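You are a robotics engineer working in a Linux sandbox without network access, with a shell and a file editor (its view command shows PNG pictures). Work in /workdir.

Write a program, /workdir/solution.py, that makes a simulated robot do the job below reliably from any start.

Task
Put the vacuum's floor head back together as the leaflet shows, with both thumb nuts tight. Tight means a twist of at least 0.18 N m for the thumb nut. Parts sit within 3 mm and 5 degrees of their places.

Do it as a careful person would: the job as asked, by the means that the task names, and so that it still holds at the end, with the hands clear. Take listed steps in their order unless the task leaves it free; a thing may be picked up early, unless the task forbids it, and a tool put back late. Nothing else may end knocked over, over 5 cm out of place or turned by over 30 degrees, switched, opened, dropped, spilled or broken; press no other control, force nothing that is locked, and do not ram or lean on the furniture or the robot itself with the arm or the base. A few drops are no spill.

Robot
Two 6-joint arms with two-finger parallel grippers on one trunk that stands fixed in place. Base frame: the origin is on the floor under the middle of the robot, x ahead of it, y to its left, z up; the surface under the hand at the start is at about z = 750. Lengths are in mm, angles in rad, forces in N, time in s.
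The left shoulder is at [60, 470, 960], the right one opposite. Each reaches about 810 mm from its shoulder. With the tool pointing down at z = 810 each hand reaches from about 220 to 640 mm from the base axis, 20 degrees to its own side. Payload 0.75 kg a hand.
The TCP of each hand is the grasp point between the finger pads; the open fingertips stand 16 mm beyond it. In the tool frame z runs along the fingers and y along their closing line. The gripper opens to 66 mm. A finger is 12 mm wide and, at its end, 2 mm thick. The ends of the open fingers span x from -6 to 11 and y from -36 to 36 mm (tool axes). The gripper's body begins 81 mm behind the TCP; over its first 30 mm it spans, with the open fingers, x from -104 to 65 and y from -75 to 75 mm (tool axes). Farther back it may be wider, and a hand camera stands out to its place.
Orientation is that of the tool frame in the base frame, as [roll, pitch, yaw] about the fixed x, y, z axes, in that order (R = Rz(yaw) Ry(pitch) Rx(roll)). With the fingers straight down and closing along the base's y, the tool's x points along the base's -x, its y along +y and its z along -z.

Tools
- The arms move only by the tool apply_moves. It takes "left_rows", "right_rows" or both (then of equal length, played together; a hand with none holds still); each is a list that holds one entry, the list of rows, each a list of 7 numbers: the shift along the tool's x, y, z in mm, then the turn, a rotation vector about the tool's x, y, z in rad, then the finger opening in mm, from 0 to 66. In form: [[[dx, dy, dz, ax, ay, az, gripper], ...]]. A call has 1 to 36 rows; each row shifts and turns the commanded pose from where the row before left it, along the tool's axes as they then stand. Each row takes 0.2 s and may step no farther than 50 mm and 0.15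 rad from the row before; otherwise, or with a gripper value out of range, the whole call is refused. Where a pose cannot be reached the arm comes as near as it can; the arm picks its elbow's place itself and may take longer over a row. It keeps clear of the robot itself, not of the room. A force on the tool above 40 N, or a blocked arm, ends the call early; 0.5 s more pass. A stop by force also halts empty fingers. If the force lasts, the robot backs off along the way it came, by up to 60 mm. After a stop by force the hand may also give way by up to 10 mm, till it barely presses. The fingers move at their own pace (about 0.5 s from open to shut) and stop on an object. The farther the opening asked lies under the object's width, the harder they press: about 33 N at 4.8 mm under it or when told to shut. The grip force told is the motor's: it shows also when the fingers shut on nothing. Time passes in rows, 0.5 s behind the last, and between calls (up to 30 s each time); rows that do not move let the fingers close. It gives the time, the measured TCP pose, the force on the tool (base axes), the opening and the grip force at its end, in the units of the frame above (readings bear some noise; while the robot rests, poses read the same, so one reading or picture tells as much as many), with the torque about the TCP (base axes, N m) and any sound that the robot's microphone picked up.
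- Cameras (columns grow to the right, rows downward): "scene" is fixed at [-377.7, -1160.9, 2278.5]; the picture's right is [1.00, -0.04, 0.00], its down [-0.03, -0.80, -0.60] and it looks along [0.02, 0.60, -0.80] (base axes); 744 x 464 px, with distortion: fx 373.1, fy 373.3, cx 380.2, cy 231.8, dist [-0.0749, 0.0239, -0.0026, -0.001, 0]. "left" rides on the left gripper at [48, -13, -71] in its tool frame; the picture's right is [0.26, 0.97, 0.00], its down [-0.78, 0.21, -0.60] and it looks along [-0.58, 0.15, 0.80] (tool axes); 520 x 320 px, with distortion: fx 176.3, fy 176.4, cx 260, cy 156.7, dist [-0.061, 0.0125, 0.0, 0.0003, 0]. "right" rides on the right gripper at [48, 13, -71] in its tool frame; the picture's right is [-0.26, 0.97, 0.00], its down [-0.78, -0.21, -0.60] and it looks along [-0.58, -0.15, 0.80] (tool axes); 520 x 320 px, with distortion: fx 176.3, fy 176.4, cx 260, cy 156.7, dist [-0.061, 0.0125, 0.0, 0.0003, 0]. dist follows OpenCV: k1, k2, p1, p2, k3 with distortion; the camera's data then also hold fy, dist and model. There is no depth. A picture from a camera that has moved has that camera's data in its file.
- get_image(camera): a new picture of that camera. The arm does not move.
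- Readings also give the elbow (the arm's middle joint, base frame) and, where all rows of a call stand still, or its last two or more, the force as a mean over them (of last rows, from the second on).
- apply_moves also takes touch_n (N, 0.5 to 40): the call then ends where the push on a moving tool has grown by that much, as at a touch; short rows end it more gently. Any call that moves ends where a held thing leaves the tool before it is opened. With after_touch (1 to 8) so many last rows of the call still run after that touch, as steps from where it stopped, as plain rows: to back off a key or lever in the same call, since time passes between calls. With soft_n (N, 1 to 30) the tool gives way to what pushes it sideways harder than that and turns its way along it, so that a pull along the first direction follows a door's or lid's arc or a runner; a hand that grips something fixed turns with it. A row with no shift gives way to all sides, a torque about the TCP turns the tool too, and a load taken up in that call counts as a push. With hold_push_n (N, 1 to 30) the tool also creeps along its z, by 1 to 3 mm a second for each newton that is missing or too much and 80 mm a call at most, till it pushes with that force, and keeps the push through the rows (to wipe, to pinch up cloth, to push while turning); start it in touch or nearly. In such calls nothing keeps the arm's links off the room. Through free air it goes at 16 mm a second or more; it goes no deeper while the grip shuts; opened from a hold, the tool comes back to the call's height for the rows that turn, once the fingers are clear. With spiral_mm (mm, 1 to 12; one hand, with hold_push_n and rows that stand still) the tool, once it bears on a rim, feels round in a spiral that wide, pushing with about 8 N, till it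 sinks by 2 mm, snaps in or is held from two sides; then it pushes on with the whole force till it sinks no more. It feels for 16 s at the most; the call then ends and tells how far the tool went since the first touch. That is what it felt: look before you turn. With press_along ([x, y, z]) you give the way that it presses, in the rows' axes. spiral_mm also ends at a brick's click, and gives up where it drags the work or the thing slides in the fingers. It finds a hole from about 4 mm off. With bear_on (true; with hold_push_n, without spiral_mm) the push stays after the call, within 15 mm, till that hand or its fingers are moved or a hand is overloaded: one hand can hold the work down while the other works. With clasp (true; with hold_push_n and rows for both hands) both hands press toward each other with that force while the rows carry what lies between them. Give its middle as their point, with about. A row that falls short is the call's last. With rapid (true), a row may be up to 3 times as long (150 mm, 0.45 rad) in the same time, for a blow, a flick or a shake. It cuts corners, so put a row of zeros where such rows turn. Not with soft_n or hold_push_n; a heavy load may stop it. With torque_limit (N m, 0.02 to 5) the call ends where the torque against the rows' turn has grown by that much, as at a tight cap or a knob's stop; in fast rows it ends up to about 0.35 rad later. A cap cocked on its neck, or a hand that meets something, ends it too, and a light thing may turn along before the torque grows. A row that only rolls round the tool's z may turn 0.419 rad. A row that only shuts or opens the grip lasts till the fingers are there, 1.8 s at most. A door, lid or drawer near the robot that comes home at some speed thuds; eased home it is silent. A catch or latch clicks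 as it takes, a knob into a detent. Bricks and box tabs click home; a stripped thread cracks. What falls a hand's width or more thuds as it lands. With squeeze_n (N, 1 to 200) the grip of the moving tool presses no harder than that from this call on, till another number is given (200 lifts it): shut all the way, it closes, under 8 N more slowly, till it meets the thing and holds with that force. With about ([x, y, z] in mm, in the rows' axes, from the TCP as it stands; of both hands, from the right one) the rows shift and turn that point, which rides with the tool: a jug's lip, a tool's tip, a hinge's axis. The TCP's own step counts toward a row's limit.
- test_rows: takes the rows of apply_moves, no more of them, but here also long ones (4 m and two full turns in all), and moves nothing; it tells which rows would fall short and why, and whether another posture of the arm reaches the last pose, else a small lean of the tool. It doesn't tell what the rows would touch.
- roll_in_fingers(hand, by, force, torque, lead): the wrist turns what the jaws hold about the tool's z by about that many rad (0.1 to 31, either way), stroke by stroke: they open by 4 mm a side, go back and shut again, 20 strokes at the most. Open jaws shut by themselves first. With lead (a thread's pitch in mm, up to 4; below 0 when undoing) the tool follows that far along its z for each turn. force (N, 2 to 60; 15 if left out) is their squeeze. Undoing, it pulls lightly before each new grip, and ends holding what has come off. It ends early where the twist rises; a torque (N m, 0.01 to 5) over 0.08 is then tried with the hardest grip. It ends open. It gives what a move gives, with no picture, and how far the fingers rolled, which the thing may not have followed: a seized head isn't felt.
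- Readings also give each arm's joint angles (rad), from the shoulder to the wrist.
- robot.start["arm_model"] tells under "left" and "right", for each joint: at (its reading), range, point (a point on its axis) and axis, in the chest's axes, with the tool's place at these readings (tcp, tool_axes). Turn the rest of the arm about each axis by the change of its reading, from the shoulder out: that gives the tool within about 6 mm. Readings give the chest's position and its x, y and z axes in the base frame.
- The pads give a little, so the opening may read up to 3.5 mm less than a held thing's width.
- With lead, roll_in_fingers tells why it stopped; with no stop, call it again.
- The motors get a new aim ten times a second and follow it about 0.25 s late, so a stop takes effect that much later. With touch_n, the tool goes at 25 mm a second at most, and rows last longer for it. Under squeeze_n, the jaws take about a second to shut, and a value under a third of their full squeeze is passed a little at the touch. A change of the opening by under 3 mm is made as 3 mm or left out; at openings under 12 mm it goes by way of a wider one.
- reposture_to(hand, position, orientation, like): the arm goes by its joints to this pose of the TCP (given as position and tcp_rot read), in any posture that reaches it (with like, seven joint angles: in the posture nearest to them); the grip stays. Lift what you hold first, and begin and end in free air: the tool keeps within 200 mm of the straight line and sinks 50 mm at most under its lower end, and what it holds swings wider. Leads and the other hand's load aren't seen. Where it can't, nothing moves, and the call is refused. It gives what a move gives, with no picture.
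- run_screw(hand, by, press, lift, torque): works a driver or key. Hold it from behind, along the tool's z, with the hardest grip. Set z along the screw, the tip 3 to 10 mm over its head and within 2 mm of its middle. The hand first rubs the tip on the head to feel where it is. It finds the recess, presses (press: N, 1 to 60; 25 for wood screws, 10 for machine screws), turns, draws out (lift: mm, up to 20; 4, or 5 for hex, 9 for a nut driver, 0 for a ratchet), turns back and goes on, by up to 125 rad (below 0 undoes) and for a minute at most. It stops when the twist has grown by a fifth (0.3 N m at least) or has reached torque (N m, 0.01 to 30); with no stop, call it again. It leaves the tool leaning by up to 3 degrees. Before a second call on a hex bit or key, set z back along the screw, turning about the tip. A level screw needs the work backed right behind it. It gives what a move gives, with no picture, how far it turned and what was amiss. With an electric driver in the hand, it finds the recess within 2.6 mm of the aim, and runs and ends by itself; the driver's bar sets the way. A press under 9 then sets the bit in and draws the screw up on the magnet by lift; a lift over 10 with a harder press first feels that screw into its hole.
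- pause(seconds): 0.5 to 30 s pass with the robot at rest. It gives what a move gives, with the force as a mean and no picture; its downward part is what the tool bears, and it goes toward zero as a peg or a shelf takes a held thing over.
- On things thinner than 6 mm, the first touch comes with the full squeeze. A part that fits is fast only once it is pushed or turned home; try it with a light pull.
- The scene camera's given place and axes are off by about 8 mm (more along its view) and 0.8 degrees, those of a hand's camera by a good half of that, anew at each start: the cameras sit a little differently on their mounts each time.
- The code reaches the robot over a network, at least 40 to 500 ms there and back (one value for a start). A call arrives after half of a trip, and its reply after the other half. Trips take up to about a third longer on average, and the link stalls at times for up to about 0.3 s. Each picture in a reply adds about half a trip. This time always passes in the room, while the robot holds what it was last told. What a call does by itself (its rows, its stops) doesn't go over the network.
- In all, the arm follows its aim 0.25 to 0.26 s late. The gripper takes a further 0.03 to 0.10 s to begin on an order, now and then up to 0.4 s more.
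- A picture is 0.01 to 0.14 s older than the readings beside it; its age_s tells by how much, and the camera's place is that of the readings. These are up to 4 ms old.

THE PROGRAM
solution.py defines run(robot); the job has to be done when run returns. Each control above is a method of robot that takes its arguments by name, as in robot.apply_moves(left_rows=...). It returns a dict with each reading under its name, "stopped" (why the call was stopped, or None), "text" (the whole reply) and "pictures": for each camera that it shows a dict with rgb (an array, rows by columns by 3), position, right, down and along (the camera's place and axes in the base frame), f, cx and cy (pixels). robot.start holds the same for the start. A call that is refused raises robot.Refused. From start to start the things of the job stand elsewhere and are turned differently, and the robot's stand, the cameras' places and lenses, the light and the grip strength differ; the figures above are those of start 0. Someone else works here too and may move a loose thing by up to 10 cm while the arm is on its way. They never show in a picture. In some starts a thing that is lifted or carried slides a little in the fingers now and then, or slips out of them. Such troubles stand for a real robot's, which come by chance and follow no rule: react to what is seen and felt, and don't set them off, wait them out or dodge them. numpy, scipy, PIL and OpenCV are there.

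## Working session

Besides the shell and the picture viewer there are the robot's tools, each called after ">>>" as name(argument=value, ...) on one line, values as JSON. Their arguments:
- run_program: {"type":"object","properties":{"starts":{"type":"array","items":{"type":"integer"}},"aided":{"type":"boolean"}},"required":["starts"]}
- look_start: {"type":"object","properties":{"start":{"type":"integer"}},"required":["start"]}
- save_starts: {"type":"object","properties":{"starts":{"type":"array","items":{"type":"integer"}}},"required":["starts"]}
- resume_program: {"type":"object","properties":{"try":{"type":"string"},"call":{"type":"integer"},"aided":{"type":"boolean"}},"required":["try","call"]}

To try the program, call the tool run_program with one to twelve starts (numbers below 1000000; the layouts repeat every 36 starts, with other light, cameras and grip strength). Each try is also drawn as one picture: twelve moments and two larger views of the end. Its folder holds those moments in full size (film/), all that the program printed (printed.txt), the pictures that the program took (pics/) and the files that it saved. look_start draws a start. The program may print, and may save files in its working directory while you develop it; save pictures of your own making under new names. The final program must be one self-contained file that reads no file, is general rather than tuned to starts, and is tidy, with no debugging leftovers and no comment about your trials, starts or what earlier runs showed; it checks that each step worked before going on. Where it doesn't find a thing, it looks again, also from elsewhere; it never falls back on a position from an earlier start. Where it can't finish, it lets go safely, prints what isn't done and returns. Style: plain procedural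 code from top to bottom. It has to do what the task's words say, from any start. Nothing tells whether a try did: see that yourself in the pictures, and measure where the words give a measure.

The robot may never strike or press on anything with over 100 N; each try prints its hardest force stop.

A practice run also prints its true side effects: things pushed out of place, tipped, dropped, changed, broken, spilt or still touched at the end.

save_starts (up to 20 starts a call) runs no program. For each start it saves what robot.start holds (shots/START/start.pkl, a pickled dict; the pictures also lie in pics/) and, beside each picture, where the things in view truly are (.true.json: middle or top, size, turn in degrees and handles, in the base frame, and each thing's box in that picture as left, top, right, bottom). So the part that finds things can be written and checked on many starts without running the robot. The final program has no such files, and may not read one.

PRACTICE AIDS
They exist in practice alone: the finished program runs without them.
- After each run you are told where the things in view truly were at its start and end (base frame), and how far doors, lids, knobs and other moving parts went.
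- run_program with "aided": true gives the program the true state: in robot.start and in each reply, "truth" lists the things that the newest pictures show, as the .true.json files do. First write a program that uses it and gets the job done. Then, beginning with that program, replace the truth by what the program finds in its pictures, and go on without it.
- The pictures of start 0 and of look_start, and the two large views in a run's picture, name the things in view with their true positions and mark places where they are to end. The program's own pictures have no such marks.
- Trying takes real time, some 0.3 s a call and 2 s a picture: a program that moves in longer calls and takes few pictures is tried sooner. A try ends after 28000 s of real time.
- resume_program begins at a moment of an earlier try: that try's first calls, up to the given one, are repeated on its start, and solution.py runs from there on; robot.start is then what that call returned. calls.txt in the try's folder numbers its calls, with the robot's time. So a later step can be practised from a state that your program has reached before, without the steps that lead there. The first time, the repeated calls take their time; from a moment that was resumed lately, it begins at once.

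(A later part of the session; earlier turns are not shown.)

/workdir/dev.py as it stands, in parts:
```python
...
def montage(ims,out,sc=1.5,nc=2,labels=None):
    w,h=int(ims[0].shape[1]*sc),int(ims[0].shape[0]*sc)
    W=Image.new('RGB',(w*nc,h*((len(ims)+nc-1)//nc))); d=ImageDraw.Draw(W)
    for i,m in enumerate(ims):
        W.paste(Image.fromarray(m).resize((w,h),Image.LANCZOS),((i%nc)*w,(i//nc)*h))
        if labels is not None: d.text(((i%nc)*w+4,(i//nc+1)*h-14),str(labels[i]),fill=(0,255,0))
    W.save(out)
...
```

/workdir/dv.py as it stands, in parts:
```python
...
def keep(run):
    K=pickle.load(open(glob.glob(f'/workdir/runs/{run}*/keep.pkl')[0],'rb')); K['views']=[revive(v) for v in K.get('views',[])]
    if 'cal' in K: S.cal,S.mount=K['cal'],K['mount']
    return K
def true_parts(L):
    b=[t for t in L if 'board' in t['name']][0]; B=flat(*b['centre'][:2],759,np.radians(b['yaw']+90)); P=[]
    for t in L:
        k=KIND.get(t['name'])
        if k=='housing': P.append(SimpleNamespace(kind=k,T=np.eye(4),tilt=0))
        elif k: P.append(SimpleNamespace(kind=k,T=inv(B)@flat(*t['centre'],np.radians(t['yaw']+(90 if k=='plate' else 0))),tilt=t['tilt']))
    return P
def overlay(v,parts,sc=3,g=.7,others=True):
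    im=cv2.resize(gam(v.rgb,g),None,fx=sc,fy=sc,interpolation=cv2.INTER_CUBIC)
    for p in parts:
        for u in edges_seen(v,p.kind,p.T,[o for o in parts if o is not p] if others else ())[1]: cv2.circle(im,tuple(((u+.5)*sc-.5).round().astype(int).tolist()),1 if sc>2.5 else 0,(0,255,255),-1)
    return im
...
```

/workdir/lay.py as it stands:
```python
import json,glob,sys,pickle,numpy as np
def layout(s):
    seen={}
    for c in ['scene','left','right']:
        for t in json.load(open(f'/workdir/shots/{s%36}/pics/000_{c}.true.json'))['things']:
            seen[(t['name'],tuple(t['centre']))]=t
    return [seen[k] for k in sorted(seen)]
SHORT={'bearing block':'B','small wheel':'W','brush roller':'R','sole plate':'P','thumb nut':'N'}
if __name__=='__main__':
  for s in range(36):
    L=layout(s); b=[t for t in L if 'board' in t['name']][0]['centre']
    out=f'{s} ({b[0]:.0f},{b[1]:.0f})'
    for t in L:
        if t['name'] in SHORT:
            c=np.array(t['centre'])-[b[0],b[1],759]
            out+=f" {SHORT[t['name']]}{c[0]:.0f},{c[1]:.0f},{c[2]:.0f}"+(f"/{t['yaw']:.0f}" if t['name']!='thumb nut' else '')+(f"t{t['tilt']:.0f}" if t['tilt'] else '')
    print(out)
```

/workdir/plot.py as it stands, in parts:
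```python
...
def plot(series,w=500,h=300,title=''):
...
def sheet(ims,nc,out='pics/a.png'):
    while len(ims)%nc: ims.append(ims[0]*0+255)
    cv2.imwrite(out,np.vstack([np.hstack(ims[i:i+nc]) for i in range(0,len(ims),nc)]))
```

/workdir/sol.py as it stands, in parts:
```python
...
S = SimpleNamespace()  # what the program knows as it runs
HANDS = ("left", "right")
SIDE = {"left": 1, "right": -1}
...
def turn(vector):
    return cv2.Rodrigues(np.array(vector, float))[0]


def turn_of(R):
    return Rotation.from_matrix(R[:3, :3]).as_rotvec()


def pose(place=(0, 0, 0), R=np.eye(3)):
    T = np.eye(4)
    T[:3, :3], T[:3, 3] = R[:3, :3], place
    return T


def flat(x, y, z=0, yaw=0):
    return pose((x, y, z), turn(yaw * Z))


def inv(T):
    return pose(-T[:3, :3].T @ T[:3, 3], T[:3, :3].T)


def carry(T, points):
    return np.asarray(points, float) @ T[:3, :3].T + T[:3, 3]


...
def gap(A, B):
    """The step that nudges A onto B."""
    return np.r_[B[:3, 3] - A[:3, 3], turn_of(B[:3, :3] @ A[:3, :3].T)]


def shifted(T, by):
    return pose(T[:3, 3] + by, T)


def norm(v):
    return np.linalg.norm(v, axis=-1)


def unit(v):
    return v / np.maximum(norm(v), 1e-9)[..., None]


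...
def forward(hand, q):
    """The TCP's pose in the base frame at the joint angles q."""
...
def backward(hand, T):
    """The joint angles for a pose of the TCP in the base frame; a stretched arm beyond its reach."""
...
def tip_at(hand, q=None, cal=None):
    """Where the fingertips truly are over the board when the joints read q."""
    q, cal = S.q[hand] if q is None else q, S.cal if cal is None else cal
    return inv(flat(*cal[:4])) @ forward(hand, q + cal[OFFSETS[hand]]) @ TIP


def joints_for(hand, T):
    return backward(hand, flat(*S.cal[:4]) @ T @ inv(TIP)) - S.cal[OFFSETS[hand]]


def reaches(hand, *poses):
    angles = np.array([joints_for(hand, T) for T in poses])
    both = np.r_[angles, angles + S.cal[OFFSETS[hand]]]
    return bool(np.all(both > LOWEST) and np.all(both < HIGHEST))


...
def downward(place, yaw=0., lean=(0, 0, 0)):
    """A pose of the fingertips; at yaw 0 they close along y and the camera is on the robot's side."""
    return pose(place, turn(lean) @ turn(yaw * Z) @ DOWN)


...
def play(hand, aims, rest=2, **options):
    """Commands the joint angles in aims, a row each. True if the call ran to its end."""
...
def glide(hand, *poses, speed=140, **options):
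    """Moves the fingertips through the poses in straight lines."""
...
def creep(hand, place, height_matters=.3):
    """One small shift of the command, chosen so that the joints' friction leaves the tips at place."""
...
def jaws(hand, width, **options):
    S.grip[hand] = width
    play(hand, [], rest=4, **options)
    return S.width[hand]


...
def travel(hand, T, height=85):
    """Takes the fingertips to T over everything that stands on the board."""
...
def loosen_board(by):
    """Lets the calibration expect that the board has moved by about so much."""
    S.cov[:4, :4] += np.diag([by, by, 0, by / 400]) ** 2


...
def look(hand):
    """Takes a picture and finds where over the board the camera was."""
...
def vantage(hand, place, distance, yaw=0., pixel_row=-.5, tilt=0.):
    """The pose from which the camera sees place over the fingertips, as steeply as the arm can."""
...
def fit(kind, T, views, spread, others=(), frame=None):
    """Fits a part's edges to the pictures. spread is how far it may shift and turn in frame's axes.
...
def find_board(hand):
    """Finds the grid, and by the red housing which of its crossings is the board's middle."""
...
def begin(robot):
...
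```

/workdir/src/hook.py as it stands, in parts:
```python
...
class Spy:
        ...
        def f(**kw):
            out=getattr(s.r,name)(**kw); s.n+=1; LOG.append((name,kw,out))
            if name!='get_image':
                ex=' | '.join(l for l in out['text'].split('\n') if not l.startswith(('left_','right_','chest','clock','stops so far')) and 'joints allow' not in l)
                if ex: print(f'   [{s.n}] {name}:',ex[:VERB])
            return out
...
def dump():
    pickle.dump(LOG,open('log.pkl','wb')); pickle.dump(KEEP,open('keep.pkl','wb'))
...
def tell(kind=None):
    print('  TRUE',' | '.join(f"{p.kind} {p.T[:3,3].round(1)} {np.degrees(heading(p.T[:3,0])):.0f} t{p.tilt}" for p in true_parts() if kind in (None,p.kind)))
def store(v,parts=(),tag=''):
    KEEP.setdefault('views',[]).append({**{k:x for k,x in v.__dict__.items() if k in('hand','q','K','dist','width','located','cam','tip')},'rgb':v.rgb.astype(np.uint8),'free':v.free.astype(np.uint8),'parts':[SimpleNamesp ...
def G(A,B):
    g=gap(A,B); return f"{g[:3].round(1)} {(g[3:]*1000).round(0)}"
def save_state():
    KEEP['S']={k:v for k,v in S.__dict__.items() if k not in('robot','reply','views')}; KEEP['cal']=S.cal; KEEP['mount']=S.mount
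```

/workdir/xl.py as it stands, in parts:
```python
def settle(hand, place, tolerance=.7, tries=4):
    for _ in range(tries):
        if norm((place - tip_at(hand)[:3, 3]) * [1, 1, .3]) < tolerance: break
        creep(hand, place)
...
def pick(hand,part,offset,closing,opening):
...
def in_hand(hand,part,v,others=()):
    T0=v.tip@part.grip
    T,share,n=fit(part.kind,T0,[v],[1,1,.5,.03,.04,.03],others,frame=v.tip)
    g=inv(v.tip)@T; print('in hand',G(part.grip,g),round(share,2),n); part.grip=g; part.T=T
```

View /workdir/pics/a.png

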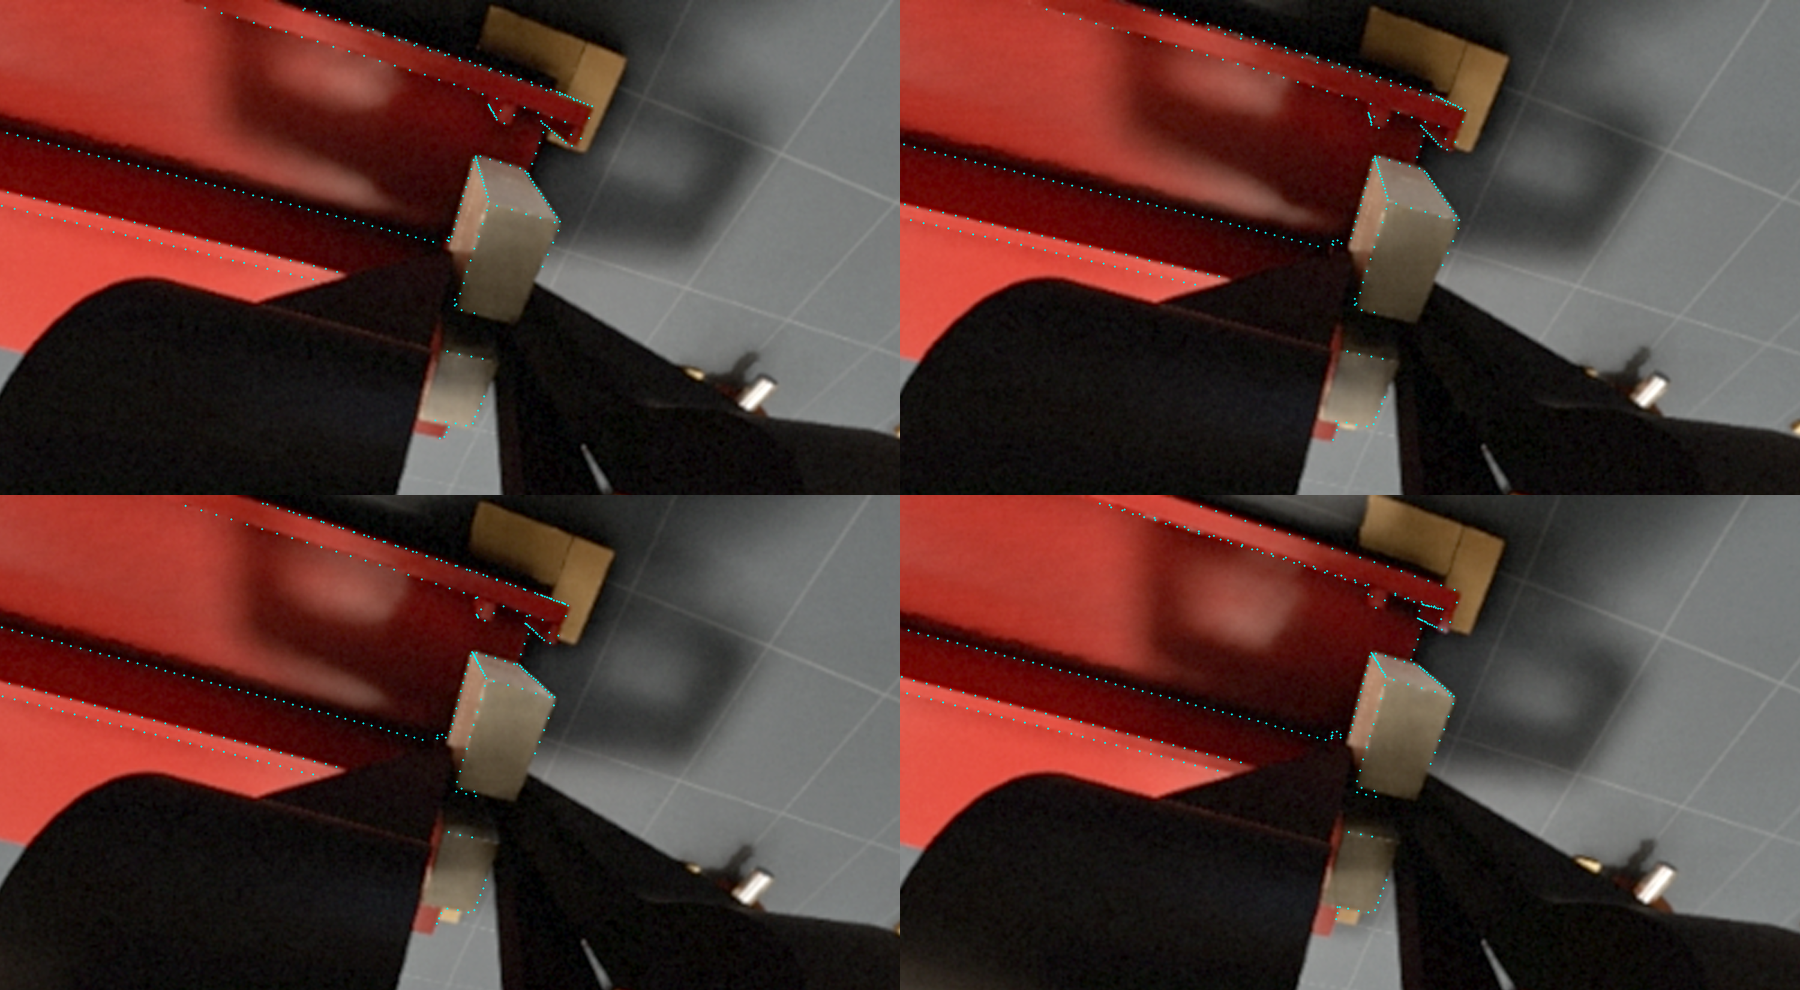

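```bash
cd /workdir && cat > x4.py <<'E'
def run(robot):
    begin(Spy(robot))
    try:
        P=true_parts(); H=SimpleNamespace(kind='housing',T=np.eye(4)); h='left'
        find_board(h)
        for x,y,yaw in ((0,300,-1.57),(0,100,-1.57),(-120,230,0)): travel(h,vantage(h,(x,y,0),250,yaw)); look(h)
        b=sorted([p for p in P if p.kind=='block'],key=lambda p:-p.T[1,3])[0]
        pick(h,b,(0,0,-8),X,30); v=look(h); in_hand(h,b,v); store(v,[b],'lifted')
        seat=flat(-62,116.4,22,np.pi/2)
        seat=min([seat@flat(0,0,0,a) for a in (0,np.pi)],key=lambda s:norm(gap(s@inv(b.grip),downward((0,0,0)))[3:]))
        def measure():
            v=look(h); T,_,_=fit('block',v.tip@b.grip,[v],[1,.5,1,.02,.08,.02],[H],frame=v.tip); b.T=T; b.grip=inv(v.tip)@T
            H.T,share,n=fit('housing',flat(-1.5,0),[v],[2.5,1.5,0,0,0,.01],[b]); return v
        corner=np.array([-38.,109.9,40]); VV=np.array([23.5,-6,-18])
        for k in range(10):
            tx,ty=[(.22,.1),(.15,.07)][k%2]
            def rot(a,c,w): return turn(-w*Z)@turn(tx*a*X)@turn(ty*c*Y)
            def goal(d,a=1,c=1,w=.025):
                Rt=rot(a,c,w); return H.T@pose(corner+np.array(d)*[1,-1,1]-Rt@VV,Rt@seat[:3,:3])@inv(b.grip)
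            def vertex(*o): 
                T=inv(H.T)@tip_at(h)@b.grip; return ((carry(T,seat[:3,:3].T@VV)-corner)*[1,-1,1]).round(1),(1000*turn_of(T[:3,:3]@seat[:3,:3].T@rot(*o).T)).round()
            travel(h,goal((-2,-3.5,10))); measure()
            T=goal((-2,-3.5,3))
            if norm(gap(tip_at(h),T)[3:])>.03: glide(h,shifted(T,3*Z),speed=25)
            settle(h,T[:3,3],.7,3); e=vertex(1,1,.025)
            creep(h,goal((-2,-3.5,-2.5))[:3,3]); e1=vertex(1,1,.025)
            glide(h,goal((1,2,-4)),goal((1.5,2,-6),.8,0),goal((1.5,2,-7),.6,0,-.03),goal((1.5,2,-7.5),.3,0,.03),goal((1,1.5,-8),0,0,-.025),goal((1,1,-9),0,0,0),speed=15,free=False); e2=vertex(0,0,0)
            v=measure(); f=vertex(0,0,0); store(v,[b,H],f'tap {k}')
            print(k,'hover',*e,'dip',e1[0],'up',e2[0],*f,'H',H.T[:2,3].round(1),'rot',round(1000*b.grip[2,1]))
            if f[0][2]<-6:
                glide(h,goal((-.5,-.5,-37),0,0,0),speed=40,free=False); print('    seat',*vertex(0,0,0))
            S.aim[h]=S.q[h].copy()
            glide(h,goal((-.5,-.5,12),0,0,0),speed=40)
        tell('block')
    except Exception: traceback.print_exc(file=__import__('sys').stdout)
    save_state(); dump()
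VERB=400
E
./mk xl.py x4.py
```

```text
(no output)
```

>>> run_program(starts=[0,25,1], aided=true)

```text
start 0: the program ran to its end; ended at 263 s after 118 calls; force stops 0; side effects: vac bearing0 is still touched; picture: runs/020_start0/film.png
truly, at the start (base frame, mm): bearing block middle [371.0, 345.0, 777.0], turned 52.0 degrees; small wheel middle [303.0, -333.0, 779.0], turned -46.0 degrees; bearing block middle [304.0, 74.0, 777.0], turned 138.0 degrees; small wheel middle [625.0, -118.0, 779.0], turned 130.0 degrees; brush roller middle [575.0, 250.0, 775.0], turned -178.0 degrees; sole plate middle [530.0, -295.0, 774.0], turned -90.0 degrees; thumb nut middle [343.0, -408.0, 765.0], turned -4.0 degrees; thumb nut middle [422.0, -162.0, 765.0], turned 165.0 degrees; floor head housing middle [484.0, 0.0, 781.0], turned -90.0 degrees; vacuum repair board middle [485.0, 0.0, 764.0], turned -90.0 degrees
truly, at the end (base frame, mm): bearing block middle [416.0, 118.0, 821.0], turned 90.0 degrees; small wheel middle [303.0, -333.0, 779.0], turned -46.0 degrees; bearing block middle [304.0, 74.0, 777.0], turned 138.0 degrees; small wheel middle [625.0, -118.0, 779.0], turned 130.0 degrees; brush roller middle [575.0, 250.0, 775.0], turned -178.0 degrees; sole plate middle [530.0, -295.0, 774.0], turned -90.0 degrees; thumb nut middle [343.0, -408.0, 765.0], turned -4.0 degrees; thumb nut middle [422.0, -162.0, 765.0], turned 165.0 degrees; floor head housing middle [479.0, 1.0, 781.0], turned -90.0 degrees; vacuum repair board middle [485.0, 0.0, 764.0], turned -90.0 degrees; dice tower kit board middle [576.0, 0.0, 466.0], turned -90.0 degrees; floor head leaflet middle [798.0, -95.0, 883.0], turned -86.0 degrees
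pre True [-0.1  0.3 -0.1] [-2.  2. -4.] 0.76 171
at [-0.6  0.1  0.4] [-2.  4.  5.]
width 10.8 grip [ 0.1   0.01 -8.84]
in hand [-0.1  0.1  0.1] [ 1.  0. -8.] 0.65 82
0 hover [-2.2 -3.1  2.7] [ 14.   8. -15.] dip [-1.5 -2.4 -2.5] up [ -0.2   0.9 -10.3] [ -0.7   0.4 -10.5] [-1.  5. -4.] H [ 1.  -0.8] rot -1
    seat [ -1.1  -1.  -36.6] [5. 5. 5.]
1 hover [-1.9 -3.1  2.1] [-7.  5.  2.] dip [-2.2 -3.3 -1.8] up [  0.4   1.5 -11.1] [ -0.9  -0.8 -11.2] [ 0. -4.  3.] H [-0.5 -0.6] rot -3
    seat [ -1.1  -0.4 -35.4] [-3. -3.  1.]
2 hover [-3.3 -5.3  2.1] [19. 11. -1.] dip [-1.  -1.2 -0.6] up [ -0.5   1.5 -10.7] [ -1.3  -0.3 -10.7] [-2.  5.  2.] H [-2.8 -0.5] rot -5
    seat [ -1.6  -1.6 -36.9] [2. 4. 1.]
3 hover [-2.  -3.9  1.6] [-7.  3. -6.] dip [-1.5 -3.  -0.9] up [  0.1   0.9 -10.1] [ -1.2  -1.5 -10.2] [ 2. -2.  1.] H [-2.2 -0.5] rot -4
    seat [ -0.7  -0.8 -35.3] [-1. -3.  1.]
4 hover [-3.4 -3.6  2.5] [7. 5. 1.] dip [-1.4 -1.9 -1.1] up [  0.8   1.3 -10.4] [ -1.1  -0.7 -10.6] [2. 0. 9.] H [-2.1 -0.7] rot -1
    seat [  0.5  -0.5 -35.1] [ 0. -3.  5.]
5 hover [-1.6 -3.1  2.6] [  0. -10.  -8.] dip [-1.8 -2.8 -1.5] up [ -0.4   0.9 -12.7] [ -0.8  -1.1 -13.2] [ 5. 13.  7.] H [-3.1 -0.4] rot 1
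    seat [ -1.   -0.4 -36.6] [ 3.  5. -0.]
6 hover [-3.2 -5.1  2.7] [-6.  4. -3.] dip [-1.2 -3.2 -2.6] up [  1.6   0.8 -10.4] [ -0.9  -0.8 -10.7] [-4. -3. 12.] H [-1.5 -0.9] rot 4
    seat [  0.2  -0.6 -36.5] [-2. -4.  1.]
7 hover [-2.5 -3.4  1.6] [  2.  -6. -10.] dip [-2.2 -3.2 -1.9] up [ -0.4   1.4 -11.2] [ -1.1  -0.7 -11.3] [ 1. -1. -1.] H [-3.1 -0.6] rot 15
    seat [ -1.7  -0.8 -36.6] [1. 3. 1.]
8 hover [-3.  -4.9  2.8] [ 8. 11.  2.] dip [-1.5 -3.  -2. ] up [ -0.    2.1 -10.3] [ -1.2  -0.  -10.8] [-7.  1. -0.] H [-2.4 -0.7] rot 11
    seat [  0.4  -0.6 -34.7] [ 2. -0. -2.]
9 hover [-2.  -3.9  3.4] [-2. -8. -4.] dip [-1.2 -3.  -1.5] up [-0.2  2.4 -9.2] [-0.9 -0.4 -9.6] [-2.  3.  6.] H [-2.5 -0.4] rot 17
    seat [ -0.7  -0.7 -36.8] [ 2. -0. -3.]
  TRUE block [-69. 118.  62.] 90 t2 | block [-181.   74.   18.] 138 t0

start 25: the program ran to its end; ended at 249 s after 123 calls; force stops 0; side effects: vac bearing1 is still touched; picture: runs/020_start25/film.png
truly, at the start (base frame, mm): bearing block middle [343.0, 226.0, 777.0], turned 28.0 degrees; small wheel middle [334.0, -17.0, 779.0], turned 13.0 degrees; bearing block middle [348.0, 371.0, 777.0], turned -19.0 degrees; small wheel middle [310.0, -279.0, 779.0], turned 92.0 degrees; brush roller middle [514.0, 328.0, 775.0], turned 60.0 degrees; sole plate middle [530.0, -295.0, 774.0], turned -90.0 degrees; thumb nut middle [334.0, -438.0, 765.0], turned 39.0 degrees; thumb nut middle [623.0, -117.0, 765.0], turned -112.0 degrees; floor head housing middle [484.0, 0.0, 781.0], turned -90.0 degrees; vacuum repair board middle [485.0, 0.0, 764.0], turned -90.0 degrees
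truly, at the end (base frame, mm): bearing block middle [343.0, 226.0, 777.0], turned 28.0 degrees; small wheel middle [334.0, -17.0, 779.0], turned 13.0 degrees; bearing block middle [419.0, 117.0, 819.0], turned 91.0 degrees; small wheel middle [310.0, -279.0, 779.0], turned 92.0 degrees; brush roller middle [514.0, 328.0, 775.0], turned 60.0 degrees; sole plate middle [530.0, -295.0, 774.0], turned -90.0 degrees; thumb nut middle [334.0, -438.0, 765.0], turned 39.0 degrees; thumb nut middle [623.0, -117.0, 765.0], turned -112.0 degrees; floor head housing middle [481.0, 1.0, 781.0], turned -90.0 degrees; vacuum repair board middle [485.0, 0.0, 764.0], turned -90.0 degrees; floor head leaflet middle [794.0, -69.0, 883.0], turned -90.0 degrees; dice tower kit board middle [576.0, 0.0, 466.0], turned -90.0 degrees
pre True [-0.3  0.2 -0.1] [ 1.  3. -1.] 0.8 170
at [ 0.3 -0.4 -1. ] [  1.  -4. -12.]
width 11.0 grip [-0.39  0.44 -7.14]
in hand [-0.3 -0.3  0.4] [ 6. 13. -1.] 0.84 82
0 hover [-2.  -3.2  2.9] [22.  7. -4.] dip [-1.5 -2.7 -2.4] up [ -0.7   1.4 -10.8] [ -0.7   0.1 -10. ] [ -0. -13.  -5.] H [ 0.4 -1.1] rot 11
    seat [ -2.4  -0.3 -36. ] [-0. -2. -3.]
1 hover [-2.2 -2.6  3.7] [  5.  13. -14.] dip [-1.2 -1.7 -2. ] up [ 0.8  0.7 -9.5] [-0.4 -0.9 -8.8] [ -2. -20.   6.] H [-1.4 -0.4] rot 23
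    seat [ -0.1  -0.3 -35.1] [-5. -3.  5.]
2 hover [-2.7 -4.7  2.1] [12. 16.  3.] dip [-1.  -2.5 -2.2] up [  0.4   0.3 -10.3] [-0.2 -0.4 -9.2] [  4. -26.   8.] H [-1.1 -0.4] rot 35
    seat [ -0.8  -0.4 -35.8] [ 3. -0. -0.]
3 hover [-3.6 -5.   1.8] [ 8. 17. -0.] dip [-1.3 -2.7 -1.7] up [  0.9   0.1 -10.4] [-0.4 -0.6 -9.7] [ -3. -14.  11.] H [-1.  -0.5] rot 35
    seat [ -1.2  -0.5 -35.5] [ 1.  3. -0.]
4 hover [-3.1 -4.1  0.8] [ 0.  4. -4.] dip [-3.1 -3.  -3.3] up [  2.4  -0.1 -10.1] [ -0.2  -0.9 -10. ] [ 2. -8. 16.] H [-0.4 -0.9] rot 35
    seat [  0.6  -0.6 -36.3] [-0. -2.  5.]
5 hover [-3.2 -3.3  1.7] [ 3. 17. -1.] dip [-2.9 -3.  -1.1] up [-0.9  1.1 -9.6] [-0.6 -1.  -8.9] [  1. -15.   3.] H [-2.2 -0.1] rot 38
    seat [ -0.5  -1.1 -35.9] [-3. -4.  3.]
6 hover [-2.2 -4.   4. ] [4. 4. 4.] dip [-1.3 -2.9 -1.7] up [  1.    0.4 -10.4] [-0.4 -0.7 -9.9] [-2. -3. 11.] H [-1.2 -0.6] rot 34
    seat [ -0.3  -0.5 -35. ] [-5.  2. -1.]
7 hover [-2.6 -4.5  2.9] [-7.  5. -1.] dip [-1.3 -2.8 -2. ] up [ -0.2   1.2 -12.5] [ -0.2  -1.  -11.8] [  3. -22.   8.] H [-2.2 -0.8] rot 51
    seat [ -0.3  -0.7 -35.9] [-2. -0.  0.]
8 hover [-3.2 -4.5  3.5] [ 6. 19. -2.] dip [-1.6 -1.3 -5.6] up [-0.7 -0.4 -9.5] [-0.1 -0.8 -8.2] [  6. -36.   7.] H [-2.7 -0.1] rot 66
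    seat [ -0.5  -1.4 -35.1] [ 1. -5.  5.]
9 hover [-2.  -3.5  4.3] [ -1. -17.  -1.] dip [-1.1 -2.8 -2.2] up [  0.5   0.3 -11.5] [  0.3  -1.2 -10.5] [  5. -23.   2.] H [-1.8 -0.4] rot 99
    seat [ -0.1  -0.2 -35.8] [-9.  0. -5.]
  TRUE block [-142.  226.   18.] 28 t0 | block [-66. 117.  60.] 91 t2

start 1: the program ran to its end; ended at 226 s after 117 calls; force stops 0; side effects: vac bearing0 is still touched; picture: runs/020_start1/film.png
truly, at the start (base frame, mm): bearing block middle [325.0, 236.0, 777.0], turned 177.0 degrees; small wheel middle [315.0, -296.0, 779.0], turned 13.0 degrees; bearing block middle [311.0, 52.0, 777.0], turned 84.0 degrees; small wheel middle [306.0, -222.0, 779.0], turned -131.0 degrees; brush roller middle [523.0, 283.0, 775.0], turned 132.0 degrees; sole plate middle [530.0, -295.0, 774.0], turned -90.0 degrees; thumb nut middle [299.0, -351.0, 765.0], turned 62.0 degrees; thumb nut middle [432.0, -429.0, 765.0], turned 55.0 degrees; floor head housing middle [484.0, 0.0, 781.0], turned -90.0 degrees; vacuum repair board middle [485.0, 0.0, 764.0], turned -90.0 degrees
truly, at the end (base frame, mm): bearing block middle [417.0, 119.0, 818.0], turned -90.0 degrees; small wheel middle [315.0, -296.0, 779.0], turned 13.0 degrees; bearing block middle [311.0, 52.0, 777.0], turned 84.0 degrees; small wheel middle [306.0, -222.0, 779.0], turned -131.0 degrees; brush roller middle [523.0, 283.0, 775.0], turned 132.0 degrees; sole plate middle [530.0, -295.0, 774.0], turned -90.0 degrees; thumb nut middle [299.0, -351.0, 765.0], turned 62.0 degrees; thumb nut middle [432.0, -429.0, 765.0], turned 55.0 degrees; floor head housing middle [479.0, 1.0, 781.0], turned -90.0 degrees; vacuum repair board middle [485.0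, 0.0, 764.0], turned -90.0 degrees; floor head leaflet middle [786.0, -50.0, 883.0], turned -89.0 degrees; dice tower kit board middle [576.0, 0.0, 466.0], turned -90.0 degrees
pre True [-0.   0.2 -0.4] [ 0.  3. -7.] 0.77 171
at [-0.6  0.8 -0.5] [ 2. -6. -1.]
width 11.0 grip [-0.05 -0.22 -8.23]
in hand [-0.3  0.3  0.2] [4. 5. 9.] 0.86 98
0 hover [-2.3 -3.8  2.8] [7. 8. 7.] dip [-1.2 -2.6  2.3] up [  1.9   0.9 -14. ] [ -0.1  -0.4 -16.6] [-2.  2.  0.] H [ 1.1 -1.2] rot -23
    seat [ -0.   -0.1 -34.9] [ 1. -1. -6.]
1 hover [-3.7 -4.8  2.1] [-5. -8.  9.] dip [ 0.1 -1.4  1.6] up [  0.1   1.7 -11.5] [ -0.1  -0.8 -11.6] [-4. -6.  5.] H [-2.5 -1.2] rot -47
    seat [  0.2  -0.5 -36.2] [-4.  4. -0.]
2 hover [-2.4 -4.1  3.2] [-1.  1. -2.] dip [-1.3 -3.  -2. ] up [  0.3   0.8 -10.4] [  0.3  -1.3 -10. ] [ 11. -12.   5.] H [-2.8 -0.7] rot -69
    seat [ -0.9  -1.  -35.9] [3. 3. 7.]
3 hover [-1.3 -3.8  2.7] [-11. -14.   8.] dip [-2.  -3.9 -1.7] up [  0.2   0.9 -12.2] [ -0.1  -1.2 -12.3] [  9. -10.   5.] H [-3.2 -1. ] rot -96
    seat [ -0.1  -0.5 -36.5] [-3. -3.  3.]
4 hover [-1.7 -2.9  3. ] [ -2. -13.  -1.] dip [-1.7 -3.6 -1.3] up [ -0.1   0.6 -11.7] [ -0.   -1.3 -11.1] [  7. -11.  -2.] H [-3.1 -0.9] rot -127
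    seat [ -0.9  -0.5 -36. ] [-0. -1. -3.]
5 hover [-3.  -4.7  1.5] [ 6.  0. -1.] dip [-0.6 -1.3  0.8] up [ -0.5   0.1 -12.3] [ -0.6  -1.2 -11.8] [ 12. -13.  -2.] H [-3.1 -0.2] rot -156
    seat [ -1.   -0.4 -35.8] [ 0. -1.  3.]
6 hover [-1.3 -3.   3.3] [ -5. -18.   0.] dip [-3.2 -4.1 -2.8] up [ -0.7  -0.1 -13.6] [ -0.7  -1.3 -13.1] [12. -9.  2.] H [-3.2 -0.1] rot -188
    seat [ -1.   -0.1 -36. ] [-4. -0.  1.]
7 hover [-2.9 -4.2  3.1] [ 5. -9.  5.] dip [-1.4 -3.1 -2.1] up [ -0.4   0.3 -11.8] [ -1.   -0.8 -11.3] [9. 2. 4.] H [-2.8 -0.2] rot -202
    seat [ -1.2   0.4 -36.2] [-4.  7.  2.]
8 hover [-3.7 -5.2  2.7] [ 5. 10.  4.] dip [ 0.1 -1.9 -1.9] up [ -0.7   0.5 -11.2] [ -0.6  -0.6 -10.2] [  9. -26.  -2.] H [-3.  -0.1] rot -230
    seat [ -1.1  -0.6 -36.1] [-0. -4. -3.]
9 hover [-2.7 -3.9  2.5] [ 2. 10. -2.] dip [-1.  -2.3 -0.4] up [  0.1  -0.1 -11.5] [ -0.7  -0.7 -11.2] [12. -1.  5.] H [-2.6 -0.2] rot -229
    seat [ -1.   -0.5 -36. ] [0. 3. 5.]
  TRUE block [-68. 119.  59.] -90 t1 | block [-174.   52.   18.] 84 t0
```

```bash
cd /workdir && cat > x5.py <<'E'
def run(robot):
    begin(Spy(robot))
    try:
        H=SimpleNamespace(kind='housing',T=np.eye(4))
        find_board('left'); h='left' if S.cal[1]>-25 else 'right'; sd=SIDE[h]
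        if h=='right': find_board(h)
        for x,y,yaw in ((0,300,-1.57),(0,100,-1.57),(-120,230,0)): travel(h,vantage(h,(x,y*sd,0),250,yaw*sd)); look(h)
        goal=np.array([445,0.]); d=goal-S.cal[:2]; print('board',S.cal[:4],'d',d)
        for y in sd*np.arange(-60,91,10):
            c=[downward((-88,y,10),yaw,-lean*sd*X) for lean in (0,.1,.2) for yaw in (-sd*np.pi/2,)]
            c=[T for T in c if reaches(h,T,shifted(T,60*Z))]
            if c and sd*y>=np.clip(sd*-88*d[1]/-d[0]*-1*-1,-60,90)-5: break
        T=c[0]; print('grip at',T[:3,3],T[:3,2])
        S.grip[h]=30; travel(h,shifted(T,55*Z)); look(h); glide(h,shifted(T,20*Z),speed=50); creep(h,T[:3,3]); settle(h,T[:3,3],1.5); print(G(tip_at(h),T),jaws(h,0))
        T0=tip_at(h); u=np.r_[turn(-S.cal[3]*Z)[:2,:2]@unit(d),0]; C=T0
        for k in range(22):
            C=shifted(C,10*u)
            q=joints_for(h,shifted(C,-3*Z)); ok=play(h,list(np.linspace(S.aim[h],q,4)[1:]),rest=2)
            g=gap(T0,tip_at(h)); print(k,ok,g[:3].round(1),(g[3:]*1000).round(),((S.aim[h]-S.q[h])*1000).round(),np.round(S.reply[h+'_mean force']))
            if not ok or g[:3]@u>norm(d)+3: break
        glide(h,tip_at(h),speed=20,free=False); print(G(T0,tip_at(h)))
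        jaws(h,20); g=gap(T0,tip_at(h)); glide(h,shifted(tip_at(h),60*Z))
        S.cal[:2]+=g[:2]; loosen_board(8); travel(h,vantage(h,(-60,120*sd,0),220)); v=look(h); print(v.located,S.cal[:4]); store(v,[H])
    except Exception: traceback.print_exc(file=__import__('sys').stdout)
    save_state(); dump()
VERB=400
E
./mk xl.py x5.py
```

```text
(no output)
```

>>> run_program(starts=[17,12], aided=true)

```text
start 17: the program ran to its end; ended at 85 s after 44 calls; force stops 0; side effects: none; picture: runs/021_start17/film.png
truly, at the start (base frame, mm): bearing block middle [403.0, 13.0, 777.0], turned -155.0 degrees; small wheel middle [428.0, 151.0, 779.0], turned 42.0 degrees; bearing block middle [471.0, 277.0, 777.0], turned -16.0 degrees; small wheel middle [412.0, -268.0, 779.0], turned -6.0 degrees; brush roller middle [624.0, 402.0, 775.0], turned -18.0 degrees; sole plate middle [630.0, -195.0, 774.0], turned -90.0 degrees; thumb nut middle [499.0, -236.0, 765.0], turned 73.0 degrees; thumb nut middle [719.0, -157.0, 765.0], turned 109.0 degrees; floor head housing middle [584.0, 100.0, 781.0], turned -90.0 degrees; vacuum repair board middle [585.0, 100.0, 764.0], turned -90.0 degrees
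truly, at the end (base frame, mm): bearing block middle [282.0, -104.0, 777.0], turned -145.0 degrees; small wheel middle [281.0, 36.0, 779.0], turned 53.0 degrees; bearing block middle [300.0, 168.0, 777.0], turned -5.0 degrees; small wheel middle [343.0, -371.0, 779.0], turned 5.0 degrees; brush roller middle [431.0, 338.0, 775.0], turned -7.0 degrees; sole plate middle [544.0, -266.0, 774.0], turned -79.0 degrees; thumb nut middle [423.0, -331.0, 765.0], turned 83.0 degrees; thumb nut middle [625.0, -212.0, 765.0], turned 120.0 degrees; floor head housing middle [439.0, 13.0, 781.0], turned -79.0 degrees; vacuum repair board middle [444.0, 15.0, 764.0], turned -79.0 degrees
board [591.65 105.79 757.74   0.02] d [-146.65 -105.79]
grip at [-88.  60.  10.] [ 0.  0. -1.]
[ 0.7 -0.   0.1] [ -3. -12.   5.] 6.8
0 True [ 0.1  0.  -0. ] [ 1. -9.  0.] [-15.  -1.  14.  -7.  -5. -13.] [11. -7.  3.]
1 True [-2.2 -1.  -0. ] [  2. -19.  11.] [-27.  -2.  15. -14.   1.  -9.] [14. -6.  3.]
2 True [-3.9 -1.1 -0. ] [  3. -23.  21.] [-41.  -5.  21. -18.   1. -12.] [18. -6.  0.]
3 True [-4.6 -0.9  0.2] [  4. -33.  26.] [-56.  -6.  24. -26.   6. -18.] [21. -5. -0.]
4 True [-8.  -1.7  0. ] [  5. -41.  33.] [-67.  -3.  18. -33.  15. -19.] [24. -6. -2.]
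5 True [-20.4  -8.    0.1] [ 13. -30.  37.] [-62.  -0.  12. -33.   3.  -9.] [16. -1.  2.]
6 True [-20.5  -8.    0.1] [ 13. -37.  46.] [-79.  -4.  19. -39.   5. -14.] [21. -1.  1.]
7 True [-35.6 -19.6  -0.2] [ 14. -29.  49.] [-64.  -1.  12. -34.   2.   1.] [15. -0.  4.]
8 True [-35.7 -19.7  -0.2] [ 11. -39.  54.] [-81.  -1.  11. -39.  10.  -8.] [19. -1.  3.]
9 True [-35.9 -19.6  -0.1] [ 11. -45.  62.] [-98.  -2.  15. -44.  13. -15.] [22. -1.  2.]
10 True [-50.5 -31.6  -0.1] [ 13. -36.  64.] [-83.  -3.  16. -39.   3.  -0.] [17. -0.  3.]
11 True [-50.6 -31.7  -0.1] [ 14. -42.  74.] [-100.   -4.   18.  -46.    5.   -4.] [20.  2.  3.]
12 True [-68.9 -47.5  -0.1] [ 11. -36.  64.] [-76.  -1.  13. -39.   5.   8.] [15. -1.  4.]
13 True [-69.  -47.6  -0. ] [ 10. -40.  76.] [-94.  -1.  14. -42.   7.   3.] [19. -1.  3.]
14 True [-69.  -47.6  -0. ] [ 13. -45.  85.] [-111.   -3.   16.  -49.    7.   -2.] [21.  0.  3.]
15 True [-92.3 -66.7  -0.1] [  9. -35.  64.] [-76.  -0.  11. -38.   4.   7.] [14. -0.  5.]
16 True [-92.3 -66.7  -0.1] [ 12. -40.  78.] [-93.  -1.  12. -45.   4.   8.] [14.  3.  4.]
17 True [-92.6 -67.   -0. ] [ 16. -45.  92.] [-110.   -1.   12.  -52.    4.    8.] [13.  8.  3.]
18 True [-119.7  -88.3   -0.2] [ 10. -35.  59.] [-67.   1.   8. -40.   3.  12.] [9. 2. 5.]
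19 True [-119.7  -88.2   -0.2] [ 13. -37.  71.] [-85.   1.   7. -44.   2.   8.] [9. 8. 5.]
20 True [-119.8  -88.4   -0.1] [ 15. -41.  85.] [-102.    3.    4.  -48.    3.    7.] [ 7. 14.  3.]
21 True [-138.6 -101.1   -0.1] [ 16. -36.  67.] [-79.   6.  -1. -45.   1.  11.] [ 5. 12.  6.]
[-138.6 -101.1   -0.1] [ 16. -36.  67.]
   [41] apply_moves: left hand out of reach, approached as far as the arm can: row 1 (row 1: the arm can't take that pose from this posture; short by 0.0 mm and 0.07 rad)
True [450.82  18.75 758.61   0.2 ]

start 12: the program ran to its end; ended at 79 s after 38 calls; force stops 0; side effects: none; picture: runs/021_start12/film.png
truly, at the start (base frame, mm): bearing block middle [357.0, 337.0, 777.0], turned 61.0 degrees; small wheel middle [341.0, 140.0, 779.0], turned -123.0 degrees; bearing block middle [313.0, 197.0, 777.0], turned -72.0 degrees; small wheel middle [394.0, -88.0, 779.0], turned -122.0 degrees; brush roller middle [538.0, 452.0, 775.0], turned -173.0 degrees; sole plate middle [617.0, -257.0, 769.0], turned -10.0 degrees; thumb nut middle [355.0, -222.0, 765.0], turned -15.0 degrees; thumb nut middle [396.0, -143.0, 765.0], turned -20.0 degrees; floor head housing middle [483.0, 100.0, 781.0], turned -90.0 degrees; vacuum repair board middle [485.0, 100.0, 764.0], turned -90.0 degrees; floor head leaflet middle [780.0, 50.0, 883.0], turned -90.0 degrees
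truly, at the end (base frame, mm): bearing block middle [303.0, 211.0, 777.0], turned 66.0 degrees; small wheel middle [320.0, -37.0, 779.0], turned -56.0 degrees; bearing block middle [272.0, 68.0, 777.0], turned -67.0 degrees; small wheel middle [375.0, -209.0, 779.0], turned -117.0 degrees; brush roller middle [473.0, 342.0, 775.0], turned -167.0 degrees; sole plate middle [614.0, -358.0, 769.0], turned -5.0 degrees; thumb nut middle [350.0, -346.0, 765.0], turned -10.0 degrees; thumb nut middle [384.0, -264.0, 765.0], turned -15.0 degrees; floor head housing middle [445.0, -15.0, 784.0], turned -84.0 degrees; vacuum repair board middle [451.0, -15.0, 764.0], turned -85.0 degrees; floor head leaflet middle [780.0, 50.0, 883.0], turned -90.0 degrees
board [492.61 117.39 756.8    0.03] d [ -47.61 -117.39]
grip at [-88.  90.  10.] [ 0.  0. -1.]
[0.2 0.6 0.9] [ -5. -10.  10.] 6.7
0 True [-0.1 -0.7  0.1] [ 2. -3.  9.] [-19.  14. -12.  -4.  -0.  -7.] [-6.  9.  5.]
1 True [-0.2 -0.8  0.1] [12. -4. 18.] [-36.  18. -21. -15.  -1.  -9.] [-9. 15.  8.]
2 True [-0.2 -0.8  0.3] [24. -3. 25.] [-53.  21. -27. -26.  -8. -11.] [-10.  20.   9.]
3 True [-0.2 -1.4  0.1] [38.  5. 35.] [-71.  20. -27. -32. -23. -15.] [-11.  26.  12.]
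4 True [ -6.9 -24.   -0.6] [23. -6. 29.] [-45.  13. -15. -27.  -9.   0.] [-5. 16.  7.]
5 True [ -6.9 -24.2  -0.5] [30. -4. 38.] [-64.  18. -26. -31. -11.  -6.] [-8. 22.  9.]
6 True [-11.8 -39.2  -0.2] [22. -6. 38.] [-55.  16. -20. -25.  -8.  -1.] [-6. 18.  5.]
7 True [-14.8 -48.2  -0. ] [23. -6. 42.] [-56.  15. -19. -25. -10.   2.] [-6. 20.  8.]
8 True [-14.8 -48.4  -0.1] [30. -1. 50.] [-74.  21. -31. -27. -12.  -7.] [-7. 24.  9.]
9 True [-23.2 -69.4  -0.2] [21. -6. 44.] [-50.  14. -16. -22. -10.   7.] [-4. 16.  4.]
10 True [-23.  -69.8  -0.2] [36. -2. 52.] [-65.  16. -22. -30. -22.   4.] [-8. 24.  9.]
11 True [-32.2 -88.3  -0.1] [24. -7. 44.] [-46.  16. -19. -25. -10.  12.] [-5. 16.  6.]
12 True [-32.1 -88.3   0.1] [39. -1. 58.] [-62.  20. -28. -29. -23.  13.] [-9. 26. 10.]
13 True [ -36.2 -105.2   -0.2] [23. -6. 50.] [-53.  14. -17. -22. -12.   8.] [-5. 18.  6.]
14 True [ -36.  -105.7   -0.3] [39.  0. 59.] [-69.  17. -24. -26. -25.   5.] [-9. 27. 10.]
15 True [ -43.5 -125.4   -0.1] [22. -9. 45.] [-50.  12. -14. -23. -12.   7.] [-5. 19.  6.]
[ -43.5 -125.4   -0.1] [22. -9. 45.]
True [464.51   2.95 755.93   0.12]
```

```bash
cd /workdir && python - <<'E'
from dv import *
V=[keep(r)['views'][0] for r in ('021_start12','021_start17')]
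montage([overlay(v,v.parts) for v in V],'pics/a.png',.62,2)
v=V[0]; T,s,n=fit('housing',flat(-2,0,2),[v],[3,3,3,.03,.03,.02]); print(T[:3,3],turn_of(T)*1000,s)
v=V[1]; T,s,n=fit('housing',flat(-2,0,2),[v],[3,3,3,.03,.03,.02]); print(T[:3,3],turn_of(T)*1000,s)
E
```

```text
[-5.2   0.39  2.48] [10.5  27.48 15.53] 0.6683717253643308
[-3.94 -0.69 -0.18] [-0.67 -3.7  -0.28] 0.6889466726195919
```

View /workdir/pics/a.png

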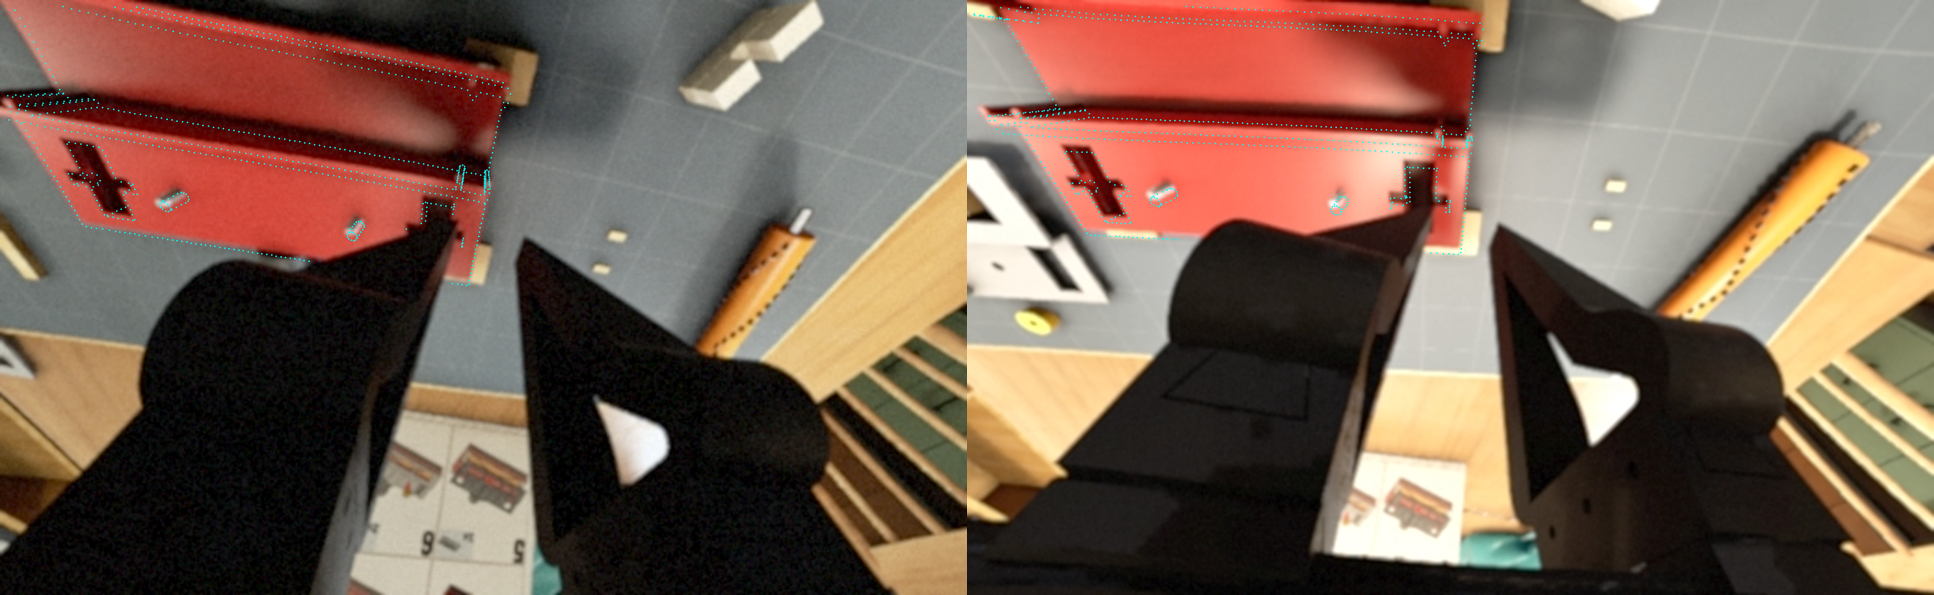

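View /workdir/runs/021_start17/film.png

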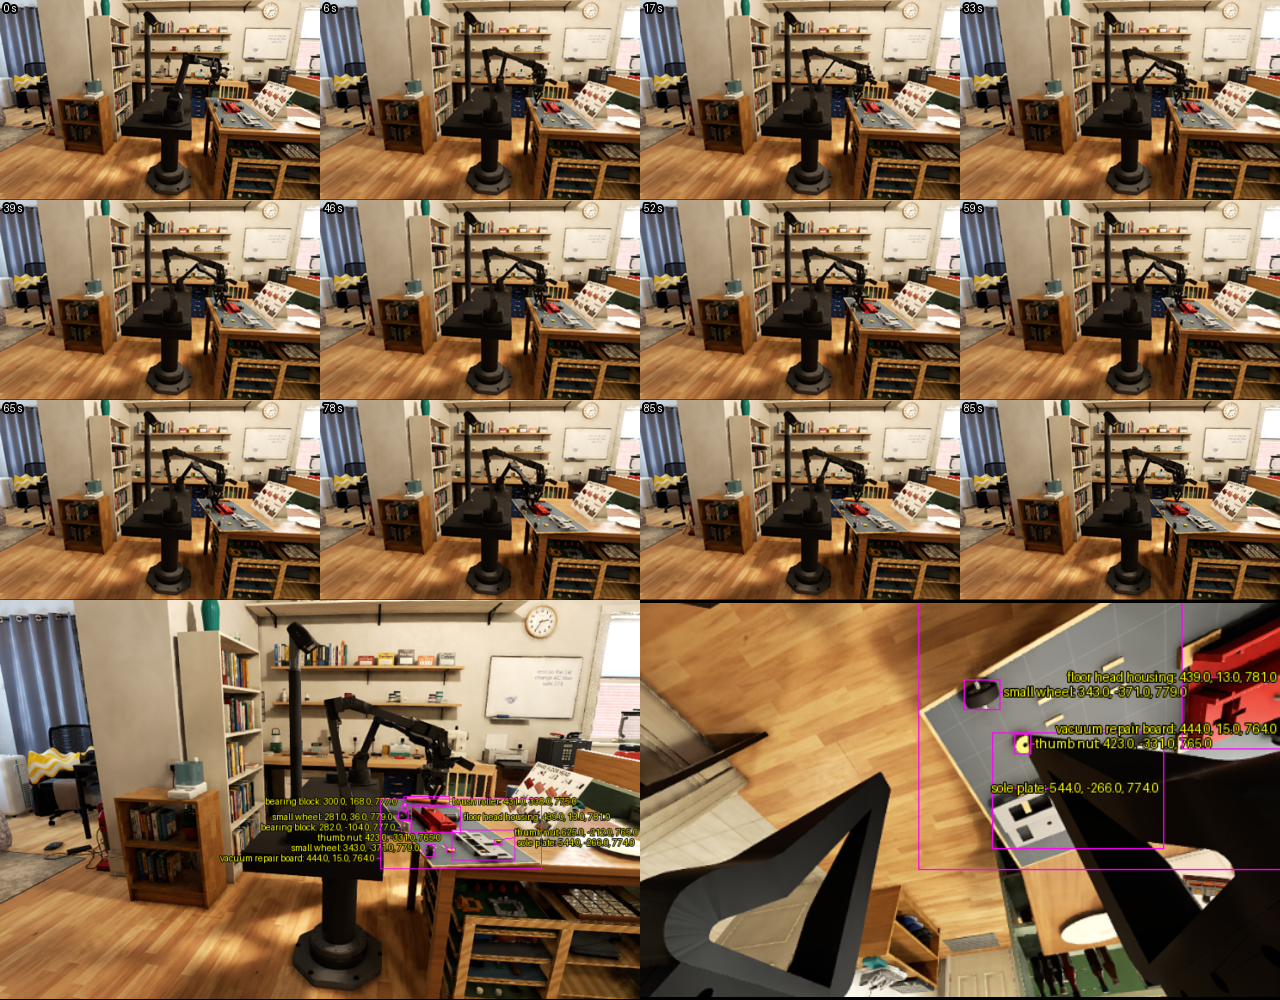

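```bash
cd /workdir && cat > t6.py <<'E'
from dv import *
from plot import plot,sheet
def load(run):
    L=pickle.load(open(glob.glob(f'runs/{run}*/log.pkl')[0],'rb')); return L
def TCP(o,h): return pose(o[h+'_position'],Rotation.from_euler('xyz',o[h+'_tcp_rot']).as_matrix())
def jac(h,q): 
    T=forward(h,q); return np.array([gap(T,forward(h,q+1e-5*e))/1e-5 for e in np.eye(6)])*[.001,.001,.001,1,1,1]
D=[]
for run in sys.argv[1:]:
    L=load(run); C={h:TCP(L[0][2],h) for h in HANDS}; R=[]
    for i,(n,kw,o) in enumerate(L[1:],1):
        if n!='apply_moves': continue
        for h in HANDS:
            if h+'_rows' in kw:
                for r in kw[h+'_rows'][0]: C[h]=C[h]@pose(r[:3],turn(r[3:6]))
                q=backward(h,TCP(o,h)); W=np.r_[o.get(h+'_mean force',o[h+'_ft_force']),o[h+'_torque']]
                if o[h+'_grip_width']<12: R.append(np.r_[(backward(h,C[h])-q)*1000,jac(h,q)@W,W])
    D.append(np.array(R))
sheet([plot([(d[:,j],d[:,6+j],1) for d in D],title=f'joint {j}') for j in range(6)],3)
E
python t6.py 021_start17 021_start12 018_start0 019_start25
```

```text
(no output)
```

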